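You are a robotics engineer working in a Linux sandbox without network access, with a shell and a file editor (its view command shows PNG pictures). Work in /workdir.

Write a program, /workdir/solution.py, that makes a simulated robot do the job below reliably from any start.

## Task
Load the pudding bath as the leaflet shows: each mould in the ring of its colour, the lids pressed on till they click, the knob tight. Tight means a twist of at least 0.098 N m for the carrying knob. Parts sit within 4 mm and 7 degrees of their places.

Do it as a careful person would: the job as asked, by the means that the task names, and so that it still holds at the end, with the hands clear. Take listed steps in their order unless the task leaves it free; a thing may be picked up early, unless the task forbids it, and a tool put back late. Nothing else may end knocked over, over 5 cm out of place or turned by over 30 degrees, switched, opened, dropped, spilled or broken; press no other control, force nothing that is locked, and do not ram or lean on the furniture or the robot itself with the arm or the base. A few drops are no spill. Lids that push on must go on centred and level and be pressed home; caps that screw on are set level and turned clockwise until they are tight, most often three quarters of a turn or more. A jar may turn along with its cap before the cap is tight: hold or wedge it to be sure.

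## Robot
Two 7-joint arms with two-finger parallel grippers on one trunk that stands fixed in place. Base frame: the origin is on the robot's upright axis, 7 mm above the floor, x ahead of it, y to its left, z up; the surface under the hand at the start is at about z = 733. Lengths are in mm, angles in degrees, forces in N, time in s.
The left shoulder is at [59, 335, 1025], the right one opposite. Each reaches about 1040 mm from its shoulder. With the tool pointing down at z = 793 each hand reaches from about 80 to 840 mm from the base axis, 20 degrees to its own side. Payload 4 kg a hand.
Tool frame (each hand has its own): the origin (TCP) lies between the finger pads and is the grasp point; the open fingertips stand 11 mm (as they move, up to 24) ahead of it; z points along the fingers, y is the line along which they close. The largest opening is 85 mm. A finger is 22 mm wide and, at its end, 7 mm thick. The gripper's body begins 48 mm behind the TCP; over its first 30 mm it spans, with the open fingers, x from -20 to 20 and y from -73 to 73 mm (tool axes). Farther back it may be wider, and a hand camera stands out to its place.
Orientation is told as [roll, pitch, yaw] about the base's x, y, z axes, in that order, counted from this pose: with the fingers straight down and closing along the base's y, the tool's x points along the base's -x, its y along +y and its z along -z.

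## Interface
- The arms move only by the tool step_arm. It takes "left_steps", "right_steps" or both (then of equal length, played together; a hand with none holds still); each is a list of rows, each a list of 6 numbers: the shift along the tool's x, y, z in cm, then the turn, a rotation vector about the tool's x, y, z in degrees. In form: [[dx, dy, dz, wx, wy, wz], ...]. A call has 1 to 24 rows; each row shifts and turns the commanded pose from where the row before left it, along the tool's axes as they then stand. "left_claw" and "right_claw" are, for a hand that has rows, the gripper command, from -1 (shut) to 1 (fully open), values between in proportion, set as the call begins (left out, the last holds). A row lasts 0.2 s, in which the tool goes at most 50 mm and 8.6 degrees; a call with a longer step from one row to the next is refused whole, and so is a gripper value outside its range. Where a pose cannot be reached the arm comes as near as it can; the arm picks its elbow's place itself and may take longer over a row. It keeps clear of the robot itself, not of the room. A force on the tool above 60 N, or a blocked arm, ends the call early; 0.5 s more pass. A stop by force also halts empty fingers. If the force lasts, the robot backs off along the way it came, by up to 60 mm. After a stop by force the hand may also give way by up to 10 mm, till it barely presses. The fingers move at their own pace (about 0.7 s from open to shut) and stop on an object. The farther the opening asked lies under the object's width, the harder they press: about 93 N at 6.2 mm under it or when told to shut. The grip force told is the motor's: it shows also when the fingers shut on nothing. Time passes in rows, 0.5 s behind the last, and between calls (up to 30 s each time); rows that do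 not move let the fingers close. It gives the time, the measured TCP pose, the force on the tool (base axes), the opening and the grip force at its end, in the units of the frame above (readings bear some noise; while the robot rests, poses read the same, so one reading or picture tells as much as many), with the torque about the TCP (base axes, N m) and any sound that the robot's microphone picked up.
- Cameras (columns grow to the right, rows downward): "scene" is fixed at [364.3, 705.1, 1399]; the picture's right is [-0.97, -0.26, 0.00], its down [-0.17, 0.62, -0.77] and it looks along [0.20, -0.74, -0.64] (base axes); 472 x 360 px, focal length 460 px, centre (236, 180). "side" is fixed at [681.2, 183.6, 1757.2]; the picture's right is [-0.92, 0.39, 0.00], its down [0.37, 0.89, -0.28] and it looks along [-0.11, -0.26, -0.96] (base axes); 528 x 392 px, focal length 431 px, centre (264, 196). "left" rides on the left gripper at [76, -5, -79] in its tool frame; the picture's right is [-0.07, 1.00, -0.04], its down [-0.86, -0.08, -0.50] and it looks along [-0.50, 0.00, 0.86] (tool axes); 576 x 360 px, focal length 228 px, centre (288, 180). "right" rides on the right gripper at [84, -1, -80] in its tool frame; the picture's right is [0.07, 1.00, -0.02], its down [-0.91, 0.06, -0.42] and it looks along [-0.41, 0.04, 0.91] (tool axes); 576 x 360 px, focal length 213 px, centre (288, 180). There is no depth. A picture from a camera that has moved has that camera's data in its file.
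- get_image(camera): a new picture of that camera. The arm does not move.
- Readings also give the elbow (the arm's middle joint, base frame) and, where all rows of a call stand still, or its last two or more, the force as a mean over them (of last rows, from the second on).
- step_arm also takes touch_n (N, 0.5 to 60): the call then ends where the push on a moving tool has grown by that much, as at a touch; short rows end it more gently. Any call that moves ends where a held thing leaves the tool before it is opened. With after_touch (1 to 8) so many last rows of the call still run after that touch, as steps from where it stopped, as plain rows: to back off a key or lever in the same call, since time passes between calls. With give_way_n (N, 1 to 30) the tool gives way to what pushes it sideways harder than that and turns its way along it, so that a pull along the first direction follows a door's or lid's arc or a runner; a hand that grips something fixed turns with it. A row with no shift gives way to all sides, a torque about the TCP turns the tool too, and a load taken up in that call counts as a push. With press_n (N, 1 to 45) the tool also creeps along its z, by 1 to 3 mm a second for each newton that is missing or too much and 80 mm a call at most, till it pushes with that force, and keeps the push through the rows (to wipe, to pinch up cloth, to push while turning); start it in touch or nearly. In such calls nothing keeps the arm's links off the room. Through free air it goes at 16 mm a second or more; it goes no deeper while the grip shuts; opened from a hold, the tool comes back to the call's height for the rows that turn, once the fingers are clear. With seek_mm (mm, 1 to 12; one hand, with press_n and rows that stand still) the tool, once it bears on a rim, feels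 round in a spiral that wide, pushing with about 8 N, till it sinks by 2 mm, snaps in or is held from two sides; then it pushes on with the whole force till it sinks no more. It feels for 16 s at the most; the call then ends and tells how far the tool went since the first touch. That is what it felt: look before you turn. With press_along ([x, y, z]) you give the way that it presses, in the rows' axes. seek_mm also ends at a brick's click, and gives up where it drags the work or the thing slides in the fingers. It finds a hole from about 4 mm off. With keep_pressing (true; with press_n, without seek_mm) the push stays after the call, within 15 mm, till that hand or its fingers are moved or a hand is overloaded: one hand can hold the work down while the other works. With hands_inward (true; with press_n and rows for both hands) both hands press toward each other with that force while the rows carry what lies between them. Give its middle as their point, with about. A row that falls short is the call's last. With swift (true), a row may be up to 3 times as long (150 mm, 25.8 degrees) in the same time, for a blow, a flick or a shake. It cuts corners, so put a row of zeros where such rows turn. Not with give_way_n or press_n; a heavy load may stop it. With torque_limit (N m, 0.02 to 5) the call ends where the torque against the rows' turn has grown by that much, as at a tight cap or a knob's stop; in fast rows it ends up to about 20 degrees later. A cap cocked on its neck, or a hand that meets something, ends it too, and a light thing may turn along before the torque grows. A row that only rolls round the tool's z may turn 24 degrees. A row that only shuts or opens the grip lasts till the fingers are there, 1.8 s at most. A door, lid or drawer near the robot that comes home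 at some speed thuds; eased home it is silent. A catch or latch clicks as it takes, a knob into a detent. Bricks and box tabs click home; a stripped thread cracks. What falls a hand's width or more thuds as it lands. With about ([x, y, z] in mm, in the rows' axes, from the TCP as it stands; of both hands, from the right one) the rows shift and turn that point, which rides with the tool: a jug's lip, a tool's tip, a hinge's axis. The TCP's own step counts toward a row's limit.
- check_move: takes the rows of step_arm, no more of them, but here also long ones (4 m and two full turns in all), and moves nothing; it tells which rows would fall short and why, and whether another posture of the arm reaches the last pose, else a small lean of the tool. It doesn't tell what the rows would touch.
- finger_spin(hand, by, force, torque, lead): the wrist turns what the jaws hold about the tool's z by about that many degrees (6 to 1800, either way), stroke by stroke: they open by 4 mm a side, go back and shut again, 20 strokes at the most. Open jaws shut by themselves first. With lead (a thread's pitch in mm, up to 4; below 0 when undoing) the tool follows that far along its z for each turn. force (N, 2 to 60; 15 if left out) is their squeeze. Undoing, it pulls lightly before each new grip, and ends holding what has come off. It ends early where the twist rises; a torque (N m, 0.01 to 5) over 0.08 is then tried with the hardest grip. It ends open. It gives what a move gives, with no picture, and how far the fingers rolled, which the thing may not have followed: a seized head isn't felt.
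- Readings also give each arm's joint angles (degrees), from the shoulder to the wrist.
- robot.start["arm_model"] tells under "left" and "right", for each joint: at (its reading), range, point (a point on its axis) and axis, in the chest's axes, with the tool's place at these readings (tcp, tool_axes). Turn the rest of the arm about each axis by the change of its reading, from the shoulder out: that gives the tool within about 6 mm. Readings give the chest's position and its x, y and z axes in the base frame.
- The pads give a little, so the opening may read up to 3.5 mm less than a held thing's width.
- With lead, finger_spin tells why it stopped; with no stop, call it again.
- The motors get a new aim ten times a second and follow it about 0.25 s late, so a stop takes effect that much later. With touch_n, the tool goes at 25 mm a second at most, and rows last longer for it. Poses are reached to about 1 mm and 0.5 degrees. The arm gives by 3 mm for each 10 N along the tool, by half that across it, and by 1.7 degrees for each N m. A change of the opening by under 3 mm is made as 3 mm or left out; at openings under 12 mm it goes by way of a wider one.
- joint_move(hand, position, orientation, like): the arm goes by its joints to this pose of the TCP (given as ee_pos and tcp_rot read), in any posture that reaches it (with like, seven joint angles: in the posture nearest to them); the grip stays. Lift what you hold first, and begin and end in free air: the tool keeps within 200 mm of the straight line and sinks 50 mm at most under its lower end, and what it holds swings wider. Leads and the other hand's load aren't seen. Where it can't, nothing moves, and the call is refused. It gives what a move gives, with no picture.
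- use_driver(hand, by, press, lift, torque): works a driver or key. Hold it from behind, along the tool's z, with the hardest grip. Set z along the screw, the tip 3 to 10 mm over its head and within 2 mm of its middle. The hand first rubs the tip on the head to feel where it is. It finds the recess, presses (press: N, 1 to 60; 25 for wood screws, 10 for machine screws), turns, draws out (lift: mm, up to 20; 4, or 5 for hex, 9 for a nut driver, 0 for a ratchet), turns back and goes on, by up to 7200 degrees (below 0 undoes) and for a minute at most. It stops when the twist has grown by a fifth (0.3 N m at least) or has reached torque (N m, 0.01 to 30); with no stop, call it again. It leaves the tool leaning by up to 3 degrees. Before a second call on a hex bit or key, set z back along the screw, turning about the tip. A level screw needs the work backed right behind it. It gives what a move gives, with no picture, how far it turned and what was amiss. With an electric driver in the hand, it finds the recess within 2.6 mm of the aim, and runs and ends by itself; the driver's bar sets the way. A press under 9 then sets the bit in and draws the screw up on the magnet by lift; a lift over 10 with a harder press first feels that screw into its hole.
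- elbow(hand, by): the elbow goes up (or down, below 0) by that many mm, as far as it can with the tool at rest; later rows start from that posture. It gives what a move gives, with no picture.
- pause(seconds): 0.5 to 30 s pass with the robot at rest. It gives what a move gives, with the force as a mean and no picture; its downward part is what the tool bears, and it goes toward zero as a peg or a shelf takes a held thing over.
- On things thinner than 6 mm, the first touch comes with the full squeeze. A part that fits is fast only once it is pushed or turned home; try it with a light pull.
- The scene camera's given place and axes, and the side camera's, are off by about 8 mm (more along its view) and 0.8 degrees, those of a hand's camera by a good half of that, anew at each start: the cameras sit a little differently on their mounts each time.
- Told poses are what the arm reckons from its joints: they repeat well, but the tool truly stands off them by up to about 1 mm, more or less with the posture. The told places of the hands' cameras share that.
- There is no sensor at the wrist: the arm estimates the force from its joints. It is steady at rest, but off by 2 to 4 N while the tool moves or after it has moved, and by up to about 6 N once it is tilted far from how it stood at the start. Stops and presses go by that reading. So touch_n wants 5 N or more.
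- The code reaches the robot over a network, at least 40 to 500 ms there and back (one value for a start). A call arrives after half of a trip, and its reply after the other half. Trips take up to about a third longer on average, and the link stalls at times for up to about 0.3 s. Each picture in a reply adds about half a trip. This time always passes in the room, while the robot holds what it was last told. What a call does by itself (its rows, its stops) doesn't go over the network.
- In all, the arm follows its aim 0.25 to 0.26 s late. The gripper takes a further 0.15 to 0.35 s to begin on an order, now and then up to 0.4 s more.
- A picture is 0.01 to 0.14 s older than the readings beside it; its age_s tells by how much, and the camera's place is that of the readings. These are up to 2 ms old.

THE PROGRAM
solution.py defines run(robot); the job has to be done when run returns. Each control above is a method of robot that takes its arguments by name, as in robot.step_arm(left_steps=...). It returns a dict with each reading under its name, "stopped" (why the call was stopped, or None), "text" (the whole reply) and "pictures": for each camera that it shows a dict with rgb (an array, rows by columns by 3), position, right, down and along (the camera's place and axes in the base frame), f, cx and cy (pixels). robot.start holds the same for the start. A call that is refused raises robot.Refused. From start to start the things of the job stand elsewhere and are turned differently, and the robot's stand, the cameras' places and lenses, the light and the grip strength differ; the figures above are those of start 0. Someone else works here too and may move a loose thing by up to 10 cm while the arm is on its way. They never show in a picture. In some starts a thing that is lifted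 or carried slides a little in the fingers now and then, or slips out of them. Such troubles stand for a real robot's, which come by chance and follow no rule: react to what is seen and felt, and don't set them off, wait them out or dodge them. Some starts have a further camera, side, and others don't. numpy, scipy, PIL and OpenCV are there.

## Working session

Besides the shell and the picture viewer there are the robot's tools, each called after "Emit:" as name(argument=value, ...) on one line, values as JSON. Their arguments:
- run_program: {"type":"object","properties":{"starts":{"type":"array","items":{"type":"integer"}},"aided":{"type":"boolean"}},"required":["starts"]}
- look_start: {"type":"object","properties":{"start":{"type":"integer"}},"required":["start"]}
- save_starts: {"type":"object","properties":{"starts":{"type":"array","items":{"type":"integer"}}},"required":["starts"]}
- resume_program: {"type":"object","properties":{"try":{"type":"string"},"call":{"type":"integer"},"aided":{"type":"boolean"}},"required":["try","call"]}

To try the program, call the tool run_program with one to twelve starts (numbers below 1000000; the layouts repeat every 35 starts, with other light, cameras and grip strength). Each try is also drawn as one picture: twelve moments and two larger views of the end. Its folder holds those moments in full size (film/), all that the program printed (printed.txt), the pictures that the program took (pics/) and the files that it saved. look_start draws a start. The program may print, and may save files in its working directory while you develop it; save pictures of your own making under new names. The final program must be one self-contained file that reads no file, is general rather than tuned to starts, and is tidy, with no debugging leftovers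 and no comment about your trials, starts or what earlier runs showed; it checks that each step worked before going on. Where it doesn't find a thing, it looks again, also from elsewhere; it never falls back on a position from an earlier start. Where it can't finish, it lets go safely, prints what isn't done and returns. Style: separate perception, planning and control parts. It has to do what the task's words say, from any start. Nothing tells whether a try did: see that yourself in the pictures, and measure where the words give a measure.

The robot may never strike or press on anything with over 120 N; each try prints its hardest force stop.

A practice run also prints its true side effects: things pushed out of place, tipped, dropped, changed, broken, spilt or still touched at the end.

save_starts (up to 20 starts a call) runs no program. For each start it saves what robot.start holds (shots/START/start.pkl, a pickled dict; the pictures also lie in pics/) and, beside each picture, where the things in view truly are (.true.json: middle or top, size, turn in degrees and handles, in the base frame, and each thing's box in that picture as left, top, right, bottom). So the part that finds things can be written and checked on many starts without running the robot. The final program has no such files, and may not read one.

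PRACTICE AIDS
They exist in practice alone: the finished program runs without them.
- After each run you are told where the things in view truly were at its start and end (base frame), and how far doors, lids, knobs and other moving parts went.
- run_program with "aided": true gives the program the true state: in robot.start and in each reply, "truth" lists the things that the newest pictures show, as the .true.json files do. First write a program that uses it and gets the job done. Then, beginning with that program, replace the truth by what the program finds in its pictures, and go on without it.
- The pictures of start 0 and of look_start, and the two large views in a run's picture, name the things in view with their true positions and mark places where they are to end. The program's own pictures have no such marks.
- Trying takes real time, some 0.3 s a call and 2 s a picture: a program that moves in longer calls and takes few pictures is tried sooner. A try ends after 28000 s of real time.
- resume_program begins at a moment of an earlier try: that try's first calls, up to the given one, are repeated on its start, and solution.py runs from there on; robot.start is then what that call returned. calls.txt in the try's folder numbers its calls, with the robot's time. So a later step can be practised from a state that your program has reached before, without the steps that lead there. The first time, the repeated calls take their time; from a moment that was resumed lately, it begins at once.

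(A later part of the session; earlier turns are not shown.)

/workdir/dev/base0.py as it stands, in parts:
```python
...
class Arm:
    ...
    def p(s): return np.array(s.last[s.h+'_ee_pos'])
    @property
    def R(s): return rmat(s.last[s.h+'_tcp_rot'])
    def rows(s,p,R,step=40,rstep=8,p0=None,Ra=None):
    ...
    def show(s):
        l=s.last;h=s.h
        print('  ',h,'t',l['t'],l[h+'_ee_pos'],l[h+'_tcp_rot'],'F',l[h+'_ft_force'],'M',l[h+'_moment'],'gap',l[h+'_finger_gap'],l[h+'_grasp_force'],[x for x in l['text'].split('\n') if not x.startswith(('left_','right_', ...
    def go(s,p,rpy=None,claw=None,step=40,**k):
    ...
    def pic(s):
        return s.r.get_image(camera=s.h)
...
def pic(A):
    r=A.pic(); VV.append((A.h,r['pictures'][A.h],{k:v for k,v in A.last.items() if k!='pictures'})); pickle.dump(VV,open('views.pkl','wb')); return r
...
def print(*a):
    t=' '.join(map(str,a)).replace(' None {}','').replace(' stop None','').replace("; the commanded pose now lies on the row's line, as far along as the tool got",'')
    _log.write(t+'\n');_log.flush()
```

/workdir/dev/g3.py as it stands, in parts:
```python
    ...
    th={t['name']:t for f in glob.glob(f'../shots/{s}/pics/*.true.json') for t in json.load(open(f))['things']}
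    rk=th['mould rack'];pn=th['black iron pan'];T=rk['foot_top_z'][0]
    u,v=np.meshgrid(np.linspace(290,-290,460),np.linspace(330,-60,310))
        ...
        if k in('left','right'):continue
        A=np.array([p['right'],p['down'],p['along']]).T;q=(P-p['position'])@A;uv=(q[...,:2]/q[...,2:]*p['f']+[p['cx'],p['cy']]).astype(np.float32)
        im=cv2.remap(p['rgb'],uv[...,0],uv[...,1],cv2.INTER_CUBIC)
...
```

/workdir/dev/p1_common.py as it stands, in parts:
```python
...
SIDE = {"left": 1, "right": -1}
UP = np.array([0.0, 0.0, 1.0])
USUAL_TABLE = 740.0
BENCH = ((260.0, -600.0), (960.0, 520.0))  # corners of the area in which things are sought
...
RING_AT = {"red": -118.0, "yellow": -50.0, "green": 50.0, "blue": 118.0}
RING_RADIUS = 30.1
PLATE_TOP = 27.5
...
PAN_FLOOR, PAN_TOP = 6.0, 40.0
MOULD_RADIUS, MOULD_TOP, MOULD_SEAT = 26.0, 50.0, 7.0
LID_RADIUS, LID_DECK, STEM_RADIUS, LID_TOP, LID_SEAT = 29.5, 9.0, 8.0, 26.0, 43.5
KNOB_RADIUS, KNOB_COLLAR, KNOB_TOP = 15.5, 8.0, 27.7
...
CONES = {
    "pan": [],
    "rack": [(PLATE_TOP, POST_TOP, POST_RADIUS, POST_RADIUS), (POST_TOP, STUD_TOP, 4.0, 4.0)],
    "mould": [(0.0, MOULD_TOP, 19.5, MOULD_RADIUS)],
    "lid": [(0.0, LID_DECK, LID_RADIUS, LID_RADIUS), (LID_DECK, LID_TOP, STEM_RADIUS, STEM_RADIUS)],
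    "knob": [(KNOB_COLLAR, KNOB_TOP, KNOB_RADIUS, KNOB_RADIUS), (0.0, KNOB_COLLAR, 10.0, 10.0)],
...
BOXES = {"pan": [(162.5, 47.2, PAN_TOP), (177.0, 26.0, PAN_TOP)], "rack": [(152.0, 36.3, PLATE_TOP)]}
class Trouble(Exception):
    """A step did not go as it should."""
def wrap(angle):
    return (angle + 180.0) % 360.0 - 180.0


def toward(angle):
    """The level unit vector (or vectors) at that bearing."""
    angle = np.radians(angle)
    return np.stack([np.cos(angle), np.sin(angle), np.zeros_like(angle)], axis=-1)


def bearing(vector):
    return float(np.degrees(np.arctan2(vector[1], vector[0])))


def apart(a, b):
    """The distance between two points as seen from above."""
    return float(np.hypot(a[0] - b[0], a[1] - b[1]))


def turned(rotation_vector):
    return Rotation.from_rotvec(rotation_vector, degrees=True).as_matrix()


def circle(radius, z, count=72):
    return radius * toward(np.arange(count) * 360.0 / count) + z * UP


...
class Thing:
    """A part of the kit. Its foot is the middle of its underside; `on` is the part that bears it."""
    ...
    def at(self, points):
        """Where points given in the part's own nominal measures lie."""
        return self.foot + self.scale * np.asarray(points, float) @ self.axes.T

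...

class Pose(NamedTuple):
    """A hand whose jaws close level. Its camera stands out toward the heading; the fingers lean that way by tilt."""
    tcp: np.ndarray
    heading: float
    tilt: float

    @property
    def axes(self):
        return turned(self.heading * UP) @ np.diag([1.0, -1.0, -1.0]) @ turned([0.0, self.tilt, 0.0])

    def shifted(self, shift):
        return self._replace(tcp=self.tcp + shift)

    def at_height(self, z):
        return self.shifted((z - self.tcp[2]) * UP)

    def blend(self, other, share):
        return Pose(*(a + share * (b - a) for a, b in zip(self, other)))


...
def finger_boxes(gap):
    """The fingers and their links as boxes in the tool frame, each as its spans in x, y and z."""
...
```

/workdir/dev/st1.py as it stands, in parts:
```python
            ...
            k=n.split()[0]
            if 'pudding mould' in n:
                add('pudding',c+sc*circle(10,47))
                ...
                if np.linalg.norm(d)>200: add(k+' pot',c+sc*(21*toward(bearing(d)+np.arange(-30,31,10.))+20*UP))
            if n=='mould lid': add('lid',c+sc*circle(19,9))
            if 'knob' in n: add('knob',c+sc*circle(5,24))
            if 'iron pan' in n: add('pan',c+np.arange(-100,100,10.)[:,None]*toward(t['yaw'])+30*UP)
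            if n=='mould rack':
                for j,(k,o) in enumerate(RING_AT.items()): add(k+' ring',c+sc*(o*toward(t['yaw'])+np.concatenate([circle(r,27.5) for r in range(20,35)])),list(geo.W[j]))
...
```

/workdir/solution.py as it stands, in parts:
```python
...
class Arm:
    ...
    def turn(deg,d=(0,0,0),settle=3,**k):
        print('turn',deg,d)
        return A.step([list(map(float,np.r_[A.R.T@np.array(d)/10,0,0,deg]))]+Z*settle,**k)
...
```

```bash
cd /workdir && cat > dev/p2_perception.py <<'E'
# ======================================================================================
# Perception
# ======================================================================================

HUE = {"red": 30.0, "yellow": 73.0, "green": 157.0, "blue": 255.0, "pudding": 80.0, "knob": 41.0}
GREY = np.full(3, 1 / 3)
SLIDE, SLIDE_AND_TURN, ANY_WAY = np.eye(6)[[0, 1]], np.eye(6)[[0, 1, 5]], np.eye(6)
# The round face by which each loose part is known from above: (radius, height).
FACE = {"mould": (23.5, MOULD_TOP - 2), "lid": (LID_RADIUS, LID_DECK), "knob": (KNOB_RADIUS, KNOB_TOP)}


def tint(hue):
    """Weights that tell how far a colour departs from grey toward this hue."""
    return toward(hue)[:2] @ np.array([[0.866, -0.866, 0.0], [0.5, 0.5, -1.0]])


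def likeness(rgb, name):
    """How strongly and purely colours show the named hue."""
    return rgb @ tint(HUE[name]) - 1.2 * np.abs(rgb @ tint(HUE[name] + 90))


def chroma(rgb):
    return np.hypot(rgb @ tint(0.0), rgb @ tint(90.0))


class Grid:
    """Square cells over a part of the bench, indexed by x and then y."""

    def __init__(self, corners=BENCH, cell=2.0):
        (x0, y0), (x1, y1) = corners
        self.cell, self.corner = cell, np.array([x0, y0])
        self.points = np.moveaxis(np.mgrid[x0:x1:cell, y0:y1:cell, 0:1], 0, -1)[:, :, 0]

    def read(self, values, points):
        """The values in the cells nearest to the points."""
        index = np.rint((points[..., :2] - self.corner) / self.cell).astype(int)
        index = np.clip(index, 0, np.array(values.shape[:2]) - 1)
        return values[index[..., 0], index[..., 1]]

    def peaks(self, values, least, count):
        """The highest local maxima as (value, point)."""
        values = cv2.blur(values.astype(np.float32), (3, 3))
        top = (values >= cv2.dilate(values, np.ones((21, 21)))) & (values > least)
        return sorted(zip(values[top], self.points[top]), key=lambda peak: -peak[0])[:count]


@dataclass
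class Eye:
    """What is known of a hand camera: how it sits off its told place, and the table's height as it sees it."""
    offset: np.ndarray = field(default_factory=lambda: np.zeros(6))
    table: float = USUAL_TABLE
    calibrated: bool = False


class View:
    """A hand camera's picture, balanced so that the table is a grey of 1, with the fingers blanked out."""

    def __init__(self, eye, picture, tcp, axes, gap):
        self.eye, self.focal = eye, picture["f"]
        self.centre = np.array([picture["cx"], picture["cy"]]) - 0.5
        self.told_origin = np.array(picture["position"], float)
        told = np.array([picture["right"], picture["down"], picture["along"]], float).T
        self.told_axes = Rotation.from_matrix(told).as_matrix()
        rgb = np.asarray(picture["rgb"], np.float32) + 1
        fingers = np.zeros(rgb.shape[:2], np.uint8)
        for box in finger_boxes(gap):
            corners = self.project(tcp + np.array(list(itertools.product(*box))) @ axes.T)
            cv2.fillConvexPoly(fingers, cv2.convexHull(np.rint(corners).astype(np.int32)), 1)
        fingers = cv2.dilate(fingers, np.ones((3, 3) if eye.calibrated else (19, 19))) > 0
        pixels = rgb[~fingers][::7]
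        light = pixels @ GREY
        lit = light > np.percentile(light, 25)
        cast = np.median(pixels[lit] / light[lit, None], axis=0)
        self.rgb = (rgb / cast / np.percentile(light, 55)).astype(np.float32)
        self.rgb[fingers] = np.nan

    @property
    def origin(self):
        return self.told_origin + self.told_axes @ self.eye.offset[:3]

    def project(self, points):
        seen = (points - self.origin) @ (self.told_axes @ turned(self.eye.offset[3:]))
        return self.centre + self.focal * seen[..., :2] / np.maximum(seen[..., 2:], 1.0)

    def sample(self, pixels):
        """The colours at a table of pixel places; NaN where the picture shows nothing of the scene."""
        return cv2.remap(self.rgb, pixels.astype(np.float32), None, cv2.INTER_LINEAR, borderValue=(np.nan,) * 3)

    def colours(self, points):
        return self.sample(self.project(points)[None])[0]

    def from_above(self, grid, z):
        """The picture laid onto the level plane at height z."""
        return self.sample(self.project(grid.points + z * UP))

    def hidden(self, points, things):
        """Which of the points lie behind the round parts of the things."""
        discs = [(*thing.at(z * UP), radius * thing.scale + 2.0)
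                 for thing in things for z0, z1, r0, r1 in CONES[thing.kind]
                 for z, radius in np.linspace((z0, r0), (z1, r1), int((z1 - z0) / 6) + 2)]
        discs = np.array(discs).reshape(-1, 4)
        rays = (self.origin - points)[:, None]
        share = (discs[:, 2] - points[:, None, 2]) / rays[..., 2]
        miss = points[:, None, :2] + share[..., None] * rays[..., :2] - discs[:, :2]
        return ((share > 0) & (np.linalg.norm(miss, axis=-1) < discs[:, 3])).any(axis=1)


# ---- Measuring: a part's edges are traced in the pictures and its pose is fitted to them.

def contours(thing, view):
    """The edges that a thing shows, each as (points, outward directions, colour weights) in its own frame.

    The weights give a measure that falls from inside to outside; with None any change of colour counts.
    """
    out = circle(1.0, 0.0)
    camera = (view.origin - thing.foot) @ thing.axes / thing.scale

    def rim(radius, near_z, far_z):
        return radius * out + np.where(out @ camera > radius, near_z, far_z)[:, None] * UP

    if thing.kind == "rack":
        return [(circle(RING_RADIUS, PLATE_TOP) + [along, 0, 0], out, tint(HUE[colour]))
                for colour, along in RING_AT.items()]
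    if thing.kind == "pan":
        sides = [((x, sign * 43.5, PAN_TOP), (0, sign, 0)) for sign in (1, -1) for x in range(-140, 141, 7)]
        ends = [((sign * 158.8, y, PAN_TOP), (sign, 0, 0)) for sign in (1, -1) for y in range(-30, 31, 3)]
        return [(*np.array(sides + ends, float).transpose(1, 0, 2), GREY)]
    if thing.kind == "mould":
        weights = np.array([0.0, 0.4, 0.6]) if thing.colour == "yellow" else np.array([0.4, 0.6, 0.0])
        return [(rim(23.7, MOULD_TOP, MOULD_TOP - 3.3), out, weights)]
    if thing.kind == "knob":
        return [(rim(KNOB_RADIUS, KNOB_COLLAR, KNOB_TOP), out, 2 * tint(HUE["knob"]))]
    return [(rim(LID_RADIUS, LID_DECK, LID_DECK), out, GREY if thing.on is None else None)]


class Trace:
    """Where a view shows a thing's edges, sought within `reach` mm of where they are expected."""

    def __init__(self, view, thing, reach, others):
        self.view, self.expected, found = view, 0, []
        for model, out, weights in contours(thing, view):
            pixels = view.project(thing.at(model))
            along = view.project(thing.at(model + np.cross(UP, out))) - pixels
            normals = along[:, ::-1] * [-1, 1] / (np.linalg.norm(along, axis=1, keepdims=True) + 1e-9)
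            span = max(1.5, reach * view.focal / np.linalg.norm(view.origin - thing.at(model.mean(axis=0))))
            steps = np.arange(-span - 1, span + 1.01, 0.25)
            profile = view.sample(pixels[:, None] + steps[:, None] * normals[:, None])
            change = profile[:, :-8] - profile[:, 8:]
            fall = np.linalg.norm(change, axis=-1) * 0.6 if weights is None else change @ weights
            shown = np.isfinite(fall).all(axis=1) & ~view.hidden(thing.at(model), others)
            fall = np.nan_to_num(fall)
            peak, height = fall.argmax(axis=1)[:, None], fall.max(axis=1)[:, None]
            crest = np.clip(fall - 0.7 * height, 0, None) * (np.abs(np.arange(fall.shape[1]) - peak) < 6)
            edge = pixels + normals * (crest @ steps[4:-4] / (crest.sum(axis=1) + 1e-9))[:, None]
            found.append(np.hstack([model, normals, edge])[shown & (height[:, 0] > 0.04)])
            self.expected += shown.sum()
        self.model, self.normals, self.pixels = np.split(np.vstack(found), [3, 5], axis=1)

    def misfit(self, thing):
        return ((self.view.project(thing.at(self.model)) - self.pixels) * self.normals).sum(axis=1)

    def agreement(self, thing):
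        """The share of the expected edge points that lie where this thing would have them."""
        misfit = self.misfit(thing)
        swell = np.clip(np.median(misfit), -1, 1) if len(misfit) else 0.0
        return (np.abs(misfit - swell) < 0.9).sum() / max(self.expected, 30)


def fit(thing, views, freedom, others=(), reaches=(5.0, 2.5, 1.5)):
    """The thing moved onto its edges in the views, and how well they agree (0 to 1).

    Each row of `freedom` is a way in which it may move: a shift and a turn.
    """
    def moved(values):
        return thing.moved(*np.split(values[1:] @ freedom, 2))

    def misfit(values):  # values[0] is the swell of the outline by blur, in pixels
        trial = moved(values)
        return np.concatenate([trace.misfit(trial) - values[0] for trace in traces] + [values[:1], 0.05 * values[1:]])

    for reach in reaches:
        traces = [Trace(view, thing, reach, others) for view in views]
        thing = moved(least_squares(misfit, np.zeros(len(freedom) + 1), loss="cauchy", f_scale=reach / 4).x)
    return thing, float(np.average([trace.agreement(thing) for trace in traces],
                                   weights=[trace.expected + 1 for trace in traces]))


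def calibrate(eye, rack, views, others):
    """Finds how the camera sits, with the rack's place and size, from views of the rings from all round."""
    def adopt(values):
        eye.offset = values[:6]
        return replace(rack.moved(values[6:9], values[9] * UP), scale=rack.scale + values[10] / 100)

    def misfit(values):
        trial = adopt(values)
        belief = values[:6] * [0.05, 0.05, 0.05, 0.5, 0.5, 0.5]
        return np.concatenate([trace.misfit(trial) - values[11] for trace in traces] + [belief, values[11:]])

    before = eye.offset
    values = np.concatenate([before, np.zeros(6)])
    alone = [fit(rack, [view], np.eye(6)[[0, 1, 2, 5]], others, (14.0, 9.0, 5.0, 2.5))[0] for view in views]
    traces = [Trace(view, seen, 2.5, others) for view, seen in zip(views, alone)]
    for tolerance in (3.0, 1.0, 0.3):
        values = least_squares(misfit, values, loss="cauchy", f_scale=tolerance).x
        found = adopt(values)
        traces = [Trace(view, found, 2.0, others) for view in views]
    agreements = [trace.agreement(found) for trace in traces if trace.expected > 60]
    if len(agreements) < 3 or min(agreements) < 0.55:
        eye.offset = before
        raise Trouble("the views of the rack do not agree")
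    eye.calibrated = True
    eye.table = found.foot[2] - (PAN_FLOOR * found.scale if rack.on else 0.0)
    return found


# ---- Finding: each kind of part is sought in pictures laid onto the plane of its top.

def find_rack(views, table):
    """The rack, known by its row of four coloured rings."""
    grid, guesses = Grid(), []
    spokes = np.stack([circle(radius, 0.0, 16) for radius in range(22, 33, 2)])
    for view in views:
        rgb, rings = view.from_above(grid, table + PLATE_TOP), {}
        for colour in RING_AT:
            paint = np.clip(np.nan_to_num(likeness(rgb, colour)), 0, 0.12)
            hollow = (cv2.blur(paint, (33, 33)) > 0.006) & ~(chroma(rgb) > 0.2)
            rings[colour] = np.zeros(hollow.shape)
            around = grid.read(paint, grid.points[hollow][:, None, None] + spokes).max(axis=1)
            rings[colour][hollow] = np.sort(around, axis=1)[:, 2:9].mean(axis=1)
        spots = [(RING_AT[colour], point) for colour in RING_AT for _, point in grid.peaks(rings[colour], 0.04, 4)]
        for (first, a), (second, b) in itertools.combinations(spots, 2):
            if second > first and 0.8 < apart(a, b) / (second - first) < 1.2:
                unit = (b - a) / (second - first)
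                score = sum(grid.read(rings[colour], a + unit * (along - first)) for colour, along in RING_AT.items())
                foot = a - unit * first + table * UP
                guesses.append((score, view, Thing("rack", foot, np.linalg.norm(unit), turned(bearing(unit) * UP))))
    for score, view, guess in sorted(guesses, key=lambda guess: -guess[0])[:8]:
        rack, agreement = fit(guess, [view], SLIDE_AND_TURN)
        if score > 0.24 and agreement > 0.5:
            return rack
    return None


def find_pan(views, table, scale):
    """The pan, known as a dark oblong of its size with lighter ground on every side."""
    grid, guesses = Grid(cell=4.0), []
    inside = np.array([(x, y, 0) for x in np.linspace(-150, 150, 9) for y in (-37, 0, 37)], float)
    borders = np.array([[(x, sign * 58, 0) for x in np.linspace(-140, 140, 8)] for sign in (1, -1)]
                       + [[(sign * 190, y, 0) for y in np.linspace(-40, 40, 8)] for sign in (1, -1)], float)
    for view in views:
        rgb = view.from_above(grid, table + PAN_TOP * scale)
        dark = np.nan_to_num(np.clip((0.8 - rgb @ GREY - chroma(rgb)) / 0.25, 0, 1), nan=0.5)
        dark = cv2.blur(dark, (2, 2))
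        middles = grid.points[cv2.blur(dark, (15, 15)) > 0.6]
        for yaw in np.arange(-180.0, 0.0, 3.0) if len(middles) else ():
            axes = turned(yaw * UP)
            filled = grid.read(dark, middles[:, None] + scale * inside @ axes.T).mean(axis=1)
            beside = grid.read(dark, middles[:, None, None] + scale * borders @ axes.T).mean(axis=2)
            score = filled - (beside.mean(axis=1) + beside.max(axis=1)) / 2
            guesses.append((score.max(), view, Thing("pan", middles[score.argmax()] + table * UP, scale, axes)))
    for score, view, guess in sorted(guesses, key=lambda guess: -guess[0])[:8]:
        pan, agreement = fit(guess, [view], SLIDE_AND_TURN, reaches=(10.0, 6.0, 3.0))
        if score > 0.45 and agreement > 0.3:
            return pan
    return None


def mould_colour(view, mould):
    """The colour of a mould's rim, or "" if it has none of the four."""
    band = np.stack([view.colours(mould.at(circle(radius, MOULD_TOP))) for radius in (24.5, 25.5, 26.5)])
    band = band[:, np.isfinite(band).all(axis=(0, 2))]
    if band.shape[1] < 20:
        return ""
    light = np.median(band @ GREY)
    beside_yellow = band @ tint(HUE["yellow"] + 93) / light
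    if np.median((band @ tint(HUE["blue"])).max(axis=0)) > 0.1 * light:
        return "blue"
    if np.median(beside_yellow.max(axis=0)) > 0.14:
        return "green"
    if np.median(beside_yellow.min(axis=0)) < -0.18:
        return "red"
    return "yellow" if np.median(band[0] @ tint(HUE["yellow"])) > 0.35 * light else ""


def looks_like(kind, rgb):
    """Where the colour could be that of this kind's round face."""
    light = rgb @ GREY
    if kind == "mould":
        return (likeness(rgb, "pudding") > 0.17 * light) & (light > 0.55)
    if kind == "knob":
        return (likeness(rgb, "knob") > 0.15 * light) & (light < 0.95)
    return (chroma(rgb) < 0.2 * light) & (light > 0.85)


def find_round(view, kind, foot_z, scale, grid, others=()):
    """The upright moulds, lids or knobs that the view shows standing at that height, as (agreement, thing)."""
    radius, height = np.array(FACE[kind]) * scale
    rgb = view.from_above(grid, foot_z + height)
    size = int(1.3 * radius / grid.cell) | 1
    filled = cv2.blur(looks_like(kind, rgb).astype(np.float32), (size, size)) > 0.85
    middles = grid.points[filled][:, None]
    step = grid.read(rgb, middles + circle(radius - 3, 0.0, 16)) - grid.read(rgb, middles + circle(radius + 3.5, 0.0, 16))
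    contrast = np.nan_to_num(step @ GREY if kind == "lid" else np.linalg.norm(step, axis=-1) * 0.6)
    score = np.zeros(filled.shape)
    score[filled] = np.sort(np.minimum(contrast, 0.4), axis=1)[:, 2:8].mean(axis=1)
    found = []
    for _, point in grid.peaks(score, 0.04, 8):
        thing = Thing(kind, point + foot_z * UP, scale)
        if kind == "mould":
            thing = fit(thing, [view], SLIDE, others, (4.0,))[0]
            thing.colour = mould_colour(view, thing)
        thing, agreement = fit(thing, [view], SLIDE, others, (4.0, 2.5))
        if agreement > 0.55 and (thing.colour or kind != "mould"):
            found.append((agreement, thing))
    return found


def find_loose(views, table, scale):
    """The round parts on the table that two views at least agree on, the surest first."""
    groups, grid = [], Grid()
    for view, kind in itertools.product(views, FACE):
        for agreement, thing in find_round(view, kind, table, scale, grid):
            same = [group for group in groups if group[0][1].name == thing.name and apart(group[0][1].foot, thing.foot) < 20]
            if not same:
                groups.append([])
            (same or groups)[-1].append((agreement ** 2, thing))
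    groups.sort(key=lambda group: -sum(weight for weight, _ in group))
    return [replace(group[0][1], foot=np.mean([thing.foot for _, thing in group], axis=0))
            for group in groups if len(group) > 1]


class Clutter:
    """The part of the bench that no view shows as bare table and that no part of the kit accounts for."""

    def __init__(self, views, table, things):
        self.grid = Grid(cell=4.0)
        bare = np.zeros(self.grid.points.shape[:2], bool)
        for view in views:
            rgb = cv2.blur(np.nan_to_num(view.from_above(Grid(), table)), (2, 2))[1::2, 1::2]
            light = (rgb @ GREY).astype(np.float32)
            even = cv2.morphologyEx(light, cv2.MORPH_GRADIENT, np.ones((3, 3))) < 0.13
            count, labels = cv2.connectedComponents((even & (light > 0.5) & (chroma(rgb) < 0.13)).astype(np.uint8), connectivity=4)
            for label in range(1, count):
                patch = labels == label
                if patch.sum() > 400 and 0.7 < np.median(light[patch]) < 1.2:
                    bare |= patch
        for thing in things:
            for distance, _ in columns(self.grid.points, thing):
                bare |= distance < 20
        taken = cv2.morphologyEx((~bare).astype(np.uint8), cv2.MORPH_OPEN, np.ones((9, 9)))
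        self.distance = self.grid.cell * (cv2.distanceTransform(1 - taken, cv2.DIST_L2, 5)
                                          - cv2.distanceTransform(taken, cv2.DIST_L2, 5))

    def distance_of(self, points):
        """How far beside the clutter the points lie; below zero over it."""
        return self.grid.read(self.distance, points)


E
python - <<'E'
s=open('/workdir/dev/p1_common.py').read()
s=s.replace('''class Pose(NamedTuple):''','''def columns(points, thing):
    """For each solid of a thing: how far beside it the points lie, and the height of its top."""
    x, y, _ = np.moveaxis((points - thing.foot) @ turned(thing.yaw * UP), -1, 0)
    for _, top, *radii in CONES[thing.kind]:
        yield np.hypot(x, y) - max(radii) * thing.scale, thing.foot[2] + top * thing.scale
    for length, width, top in np.reshape(BOXES.get(thing.kind, []), (-1, 3)) * thing.scale:
        yield np.maximum(np.abs(x) - length, np.abs(y) - width), thing.foot[2] + top


class Pose(NamedTuple):''')
open('/workdir/dev/p1_common.py','w').write(s)
E
cat > dev/lib.py <<'E'
import os,pickle,json,glob,sys,time
D=os.path.dirname(os.path.abspath(__file__))
for f in sorted(glob.glob(D+'/p[1-5]_*.py')): exec(compile(open(f).read(),f,'exec'))
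IDS=list(range(20))+[35,36,37,38,44,49,52,70,87,105]
def truth(i):
    d={}
    for f in glob.glob(f'/workdir/shots/{i}/pics/*.true.json'):
        for t in json.load(open(f))['things']: d[(t['name'],tuple(t['centre']))]=t
    return list(d.values())
def rmat(rpy): return Rotation.from_euler('xyz',rpy,degrees=True).as_matrix()@np.diag([-1.,1,-1])
def mkview(eye,h,pic,rd):
    v=View(eye,pic,np.array(rd[h+'_ee_pos']),rmat(rd[h+'_tcp_rot']),rd[h+'_finger_gap']);v.raw=pic['rgb'];return v
def short(n):
    return {'black iron pan':'pan','mould rack':'rack','mould lid':'lid','carrying knob':'knob'}.get(n,n.replace(' pudding mould',' mould'))
def nearest(tr,th):
    c=[t for t in tr if short(t['name'])==th.name]
    return min(c,key=lambda t:apart(t['centre'],th.foot)) if c else None
def save(ims,cols,fn):
    ims=list(ims)
    while len(ims)%cols: ims.append(ims[0]*0)
    cv2.imwrite(fn,np.vstack([np.hstack(ims[i:i+cols]) for i in range(0,len(ims),cols)])[...,::-1])
def overlay(v,th,size=(300,300),pad=10,reach=2.5,others=(),text='',marks=True):
    uv=np.concatenate([v.project(th.at(c[0])) for c in contours(th,v)])
    lo=np.maximum(uv.min(0)-pad,0);hi=np.minimum(uv.max(0)+pad,[576,360]);Z=min(size[0]/(hi-lo)[0],size[1]/(hi-lo)[1])
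    im=cv2.warpAffine(np.nan_to_num(v.rgb,nan=.1),np.array([[Z,0,-lo[0]*Z],[0,Z,-lo[1]*Z]]),size,flags=cv2.INTER_CUBIC)
    im=np.clip(im*150,0,255).astype(np.uint8)
    if marks:
        for q in (uv-lo)*Z: cv2.circle(im,tuple(np.rint(q).astype(int)),1,(255,0,255),-1)
        for q in (Trace(v,th,reach,others).pixels-lo)*Z: cv2.circle(im,tuple(np.rint(q).astype(int)),1,(0,255,255),-1)
    cv2.putText(im,text,(3,12),0,.45,(255,255,0));return im
E
cat > dev/t1.py <<'E'
from lib import *
for i in IDS:
    s=pickle.load(open(f'/workdir/shots/{i}/start.pkl','rb'));tr=truth(i)
    P=[t for t in tr if 'iron pan' in t['name']][0];sc=P['size'][0]/354;T=P['foot_top_z'][0]
    vs=[mkview(Eye(),h,s['pictures'][h],s) for h in SIDE]
    t0=time.time();r=find_rack(vs,740);t1=time.time();p=find_pan(vs,T,sc);t2=time.time()
    def e(th):
        if th is None: return 'None'
        t=nearest(tr,th);return f"{apart(t['centre'],th.foot):.0f}/{wrap(th.yaw-t['yaw']):.0f}" if t else '?'
    out=[];bad=[];got=set()
    for v in vs:
        for k in FACE:
            for a,th in find_round(v,k,T,sc,Grid()):
                t=nearest(tr,th)
                if t and apart(t['centre'],th.foot)<20: out.append(a);got.add(tuple(t['centre']))
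                else: bad.append((th.name,th.foot[:2].round().tolist(),round(a,2)))
    miss=[(short(t['name']),t['centre'][:2]) for t in tr if short(t['name']).split()[-1] in FACE and tuple(t['centre']) not in got]
    print(i,'rack',e(r),'pan',e(p),len(out),'bad',bad,'miss',[m[0] for m in miss],f'{t1-t0:.1f} {t2-t1:.1f} {time.time()-t2:.1f}')
E
cd dev && python t1.py
```

```text
0 rack None pan 18/3 16 bad [('knob', [717.0, -327.0], 0.69), ('knob', [908.0, 68.0], 0.76), ('knob', [774.0, -502.0], 0.89), ('knob', [682.0, -284.0], 0.78)] miss [] 1.0 0.8 0.5
1 rack 5/-1 pan 8/-5 11 bad [('knob', [741.0, 63.0], 0.64), ('lid', [928.0, -236.0], 0.76), ('lid', [869.0, -232.0], 0.62), ('knob', [650.0, -473.0], 0.74), ('knob', [526.0, -455.0], 0.61)] miss [] 0.8 0.6 0.4
2 rack None pan 22/-0 14 bad [('knob', [902.0, 314.0], 0.79), ('knob', [494.0, -18.0], 0.65), ('knob', [630.0, -384.0], 0.58), ('knob', [636.0, -438.0], 0.62), ('knob', [553.0, -385.0], 0.71)] miss [] 0.8 0.8 0.4
3 rack None pan None 9 bad [('knob', [643.0, -414.0], 0.76), ('knob', [710.0, -581.0], 0.6), ('knob', [747.0, -345.0], 0.68), ('knob', [529.0, -193.0], 0.58), ('knob', [679.0, -351.0], 0.63)] miss ['lid', 'lid', 'lid'] 0.9 0.7 0.4
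4 rack 10/-1 pan None 14 bad [('lid', [773.0, -264.0], 1.0), ('lid', [807.0, -356.0], 0.93), ('knob', [704.0, -391.0], 0.56), ('knob', [716.0, -413.0], 0.76), ('knob', [594.0, -422.0], 0.74)] miss [] 0.8 0.7 0.5
5 rack None pan None 12 bad [('knob', [951.0, 203.0], 0.58), ('knob', [570.0, 59.0], 0.6), ('knob', [684.0, -404.0], 0.58), ('lid', [953.0, -76.0], 0.72), ('knob', [580.0, 33.0], 0.82), ('knob', [581.0, -326.0], 0.68), ('knob', [469.0, -493.0], 0.79), ('knob', [700.0, -338.0], 0.61)] miss ['green mould'] 0.9 0.9 0.5
6 rack None pan None 15 bad [('yellow mould', [617.0, -331.0], 0.75), ('knob', [926.0, 180.0], 0.56), ('knob', [926.0, 181.0], 0.57), ('knob', [613.0, 270.0], 0.61), ('knob', [546.0, -322.0], 0.61), ('knob', [567.0, -275.0], 0.57)] miss [] 1.1 0.8 0.5
7 rack 2/1 pan None 13 bad [('knob', [828.0, -601.0], 0.94), ('knob', [714.0, -425.0], 0.61), ('yellow mould', [827.0, -240.0], 0.94), ('knob', [639.0, -255.0], 0.56), ('knob', [819.0, -236.0], 0.78)] miss ['red mould'] 1.1 0.9 0.5
8 rack 4/0 pan 15/7 18 bad [('knob', [922.0, 98.0], 0.68), ('knob', [922.0, 98.0], 0.69), ('knob', [749.0, -344.0], 0.65), ('knob', [761.0, -418.0], 0.6), ('knob', [518.0, -20.0], 0.56), ('knob', [739.0, -347.0], 0.76), ('knob', [481.0, -561.0], 0.64), ('knob', [497.0, -561.0], 0.64)] miss [] 0.9 0.6 0.4
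9 rack 23/1 pan 27/-2 11 bad [('knob', [649.0, -449.0], 0.55), ('knob', [597.0, -381.0], 0.56)] miss ['yellow mould', 'blue mould'] 0.8 0.8 0.4
10 rack None pan None 11 bad [('knob', [545.0, -58.0], 0.67)] miss ['blue mould', 'lid'] 0.8 0.7 0.3
11 rack None pan 13/1 14 bad [('knob', [921.0, 119.0], 0.6), ('knob', [922.0, 121.0], 0.6), ('knob', [672.0, -338.0], 0.65), ('knob', [610.0, -464.0], 0.65), ('knob', [578.0, -574.0], 0.65)] miss [] 1.1 0.8 0.4
12 rack 2/-0 pan None 14 bad [('knob', [527.0, -429.0], 0.6)] miss [] 0.6 0.7 0.3
13 rack 5/1 pan None 12 bad [('knob', [748.0, -553.0], 0.85), ('knob', [529.0, -397.0], 0.62), ('knob', [650.0, -322.0], 0.69), ('knob', [527.0, -327.0], 0.71), ('knob', [575.0, -323.0], 0.74)] miss ['lid'] 0.8 1.0 0.3
14 rack None pan None 14 bad [('knob', [729.0, -271.0], 0.68), ('knob', [613.0, -316.0], 0.62), ('yellow mould', [677.0, -327.0], 0.57), ('knob', [540.0, -459.0], 0.76), ('knob', [601.0, -276.0], 0.57), ('knob', [657.0, -280.0], 0.67), ('knob', [523.0, -549.0], 0.71)] miss ['lid'] 0.9 0.8 0.5
15 rack 10/-0 pan None 12 bad [('knob', [704.0, -331.0], 0.61), ('knob', [656.0, -480.0], 0.56)] miss ['lid'] 0.9 0.8 0.4
16 rack 12/-0 pan None 13 bad [('knob', [899.0, 169.0], 0.57), ('knob', [587.0, -337.0], 0.58), ('knob', [683.0, -268.0], 0.73)] miss [] 0.6 0.9 0.4
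17 rack 10/0 pan None 15 bad [('knob', [645.0, -396.0], 0.82), ('yellow mould', [679.0, -396.0], 0.67), ('knob', [764.0, -390.0], 0.69), ('knob', [740.0, -390.0], 0.67), ('knob', [646.0, -403.0], 0.78), ('knob', [661.0, -470.0], 0.67), ('knob', [595.0, -532.0], 0.69)] miss [] 1.0 0.7 0.5
18 rack 1/1 pan 25/-1 14 bad [('knob', [912.0, -37.0], 0.68), ('knob', [912.0, -35.0], 0.64), ('knob', [590.0, -451.0], 0.58)] miss [] 0.9 0.7 0.5
19 rack 6/-0 pan None 15 bad [('yellow mould', [546.0, -337.0], 0.61), ('knob', [543.0, -311.0], 0.62), ('knob', [600.0, -302.0], 0.62)] miss ['lid'] 1.0 1.0 0.5
35 rack None pan None 11 bad [('knob', [675.0, -278.0], 0.64), ('knob', [569.0, -347.0], 0.61)] miss [] 1.1 0.8 0.4
36 rack 5/-0 pan None 12 bad [('knob', [913.0, -27.0], 0.62), ('knob', [732.0, 63.0], 0.68), ('yellow mould', [519.0, -474.0], 0.58), ('lid', [869.0, -236.0], 0.68), ('knob', [530.0, -164.0], 0.6), ('knob', [747.0, 77.0], 0.98), ('knob', [525.0, -453.0], 0.57), ('knob', [580.0, -455.0], 0.79)] miss [] 0.8 0.9 0.4
37 rack 6/0 pan 33/0 9 bad [('knob', [902.0, 304.0], 0.75), ('knob', [919.0, 204.0], 0.67), ('red mould', [717.0, -261.0], 0.68), ('knob', [828.0, -295.0], 0.85), ('knob', [549.0, -371.0], 0.71), ('knob', [626.0, -220.0], 0.68), ('knob', [731.0, -206.0], 0.69)] miss ['green mould'] 1.1 0.6 0.3
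38 rack None pan None 16 bad [('knob', [699.0, -412.0], 0.6), ('knob', [679.0, -358.0], 0.61), ('knob', [750.0, -347.0], 0.6)] miss [] 1.3 0.8 0.6
44 rack 14/-0 pan None 13 bad [('knob', [670.0, -381.0], 0.77), ('knob', [644.0, -384.0], 0.59)] miss [] 0.8 1.0 0.4
49 rack None pan None 13 bad [('knob', [586.0, -39.0], 0.65), ('yellow mould', [674.0, -281.0], 0.56), ('knob', [588.0, -60.0], 0.81), ('knob', [543.0, -451.0], 0.82), ('knob', [656.0, -274.0], 0.65), ('knob', [609.0, -272.0], 0.56), ('knob', [529.0, -538.0], 0.85), ('knob', [718.0, -281.0], 0.68)] miss ['green mould'] 0.9 0.8 0.4
52 rack 6/-1 pan 25/179 14 bad [('knob', [954.0, 25.0], 0.79), ('knob', [910.0, -580.0], 0.58), ('knob', [767.0, -390.0], 0.73), ('knob', [504.0, -102.0], 0.64), ('knob', [646.0, -409.0], 0.76), ('knob', [596.0, -543.0], 0.78), ('knob', [611.0, -541.0], 0.75)] miss [] 1.1 0.7 0.5
70 rack 2/0 pan 14/6 13 bad [('knob', [896.0, 157.0], 0.57), ('knob', [508.0, -508.0], 0.57), ('knob', [577.0, -353.0], 0.61)] miss [] 0.8 0.8 0.4
87 rack 3/0 pan 18/-179 12 bad [('knob', [921.0, -585.0], 0.63), ('knob', [507.0, -107.0], 0.67), ('knob', [656.0, -408.0], 0.62), ('knob', [593.0, -550.0], 0.71)] miss ['blue mould', 'lid'] 0.7 0.6 0.4
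105 rack None pan None 17 bad [('knob', [874.0, 151.0], 0.56), ('knob', [606.0, -411.0], 0.56), ('knob', [674.0, -281.0], 0.67), ('knob', [616.0, -315.0], 0.69), ('knob', [503.0, -494.0], 0.69), ('knob', [570.0, -344.0], 0.65)] miss [] 1.1 1.0 0.5
```

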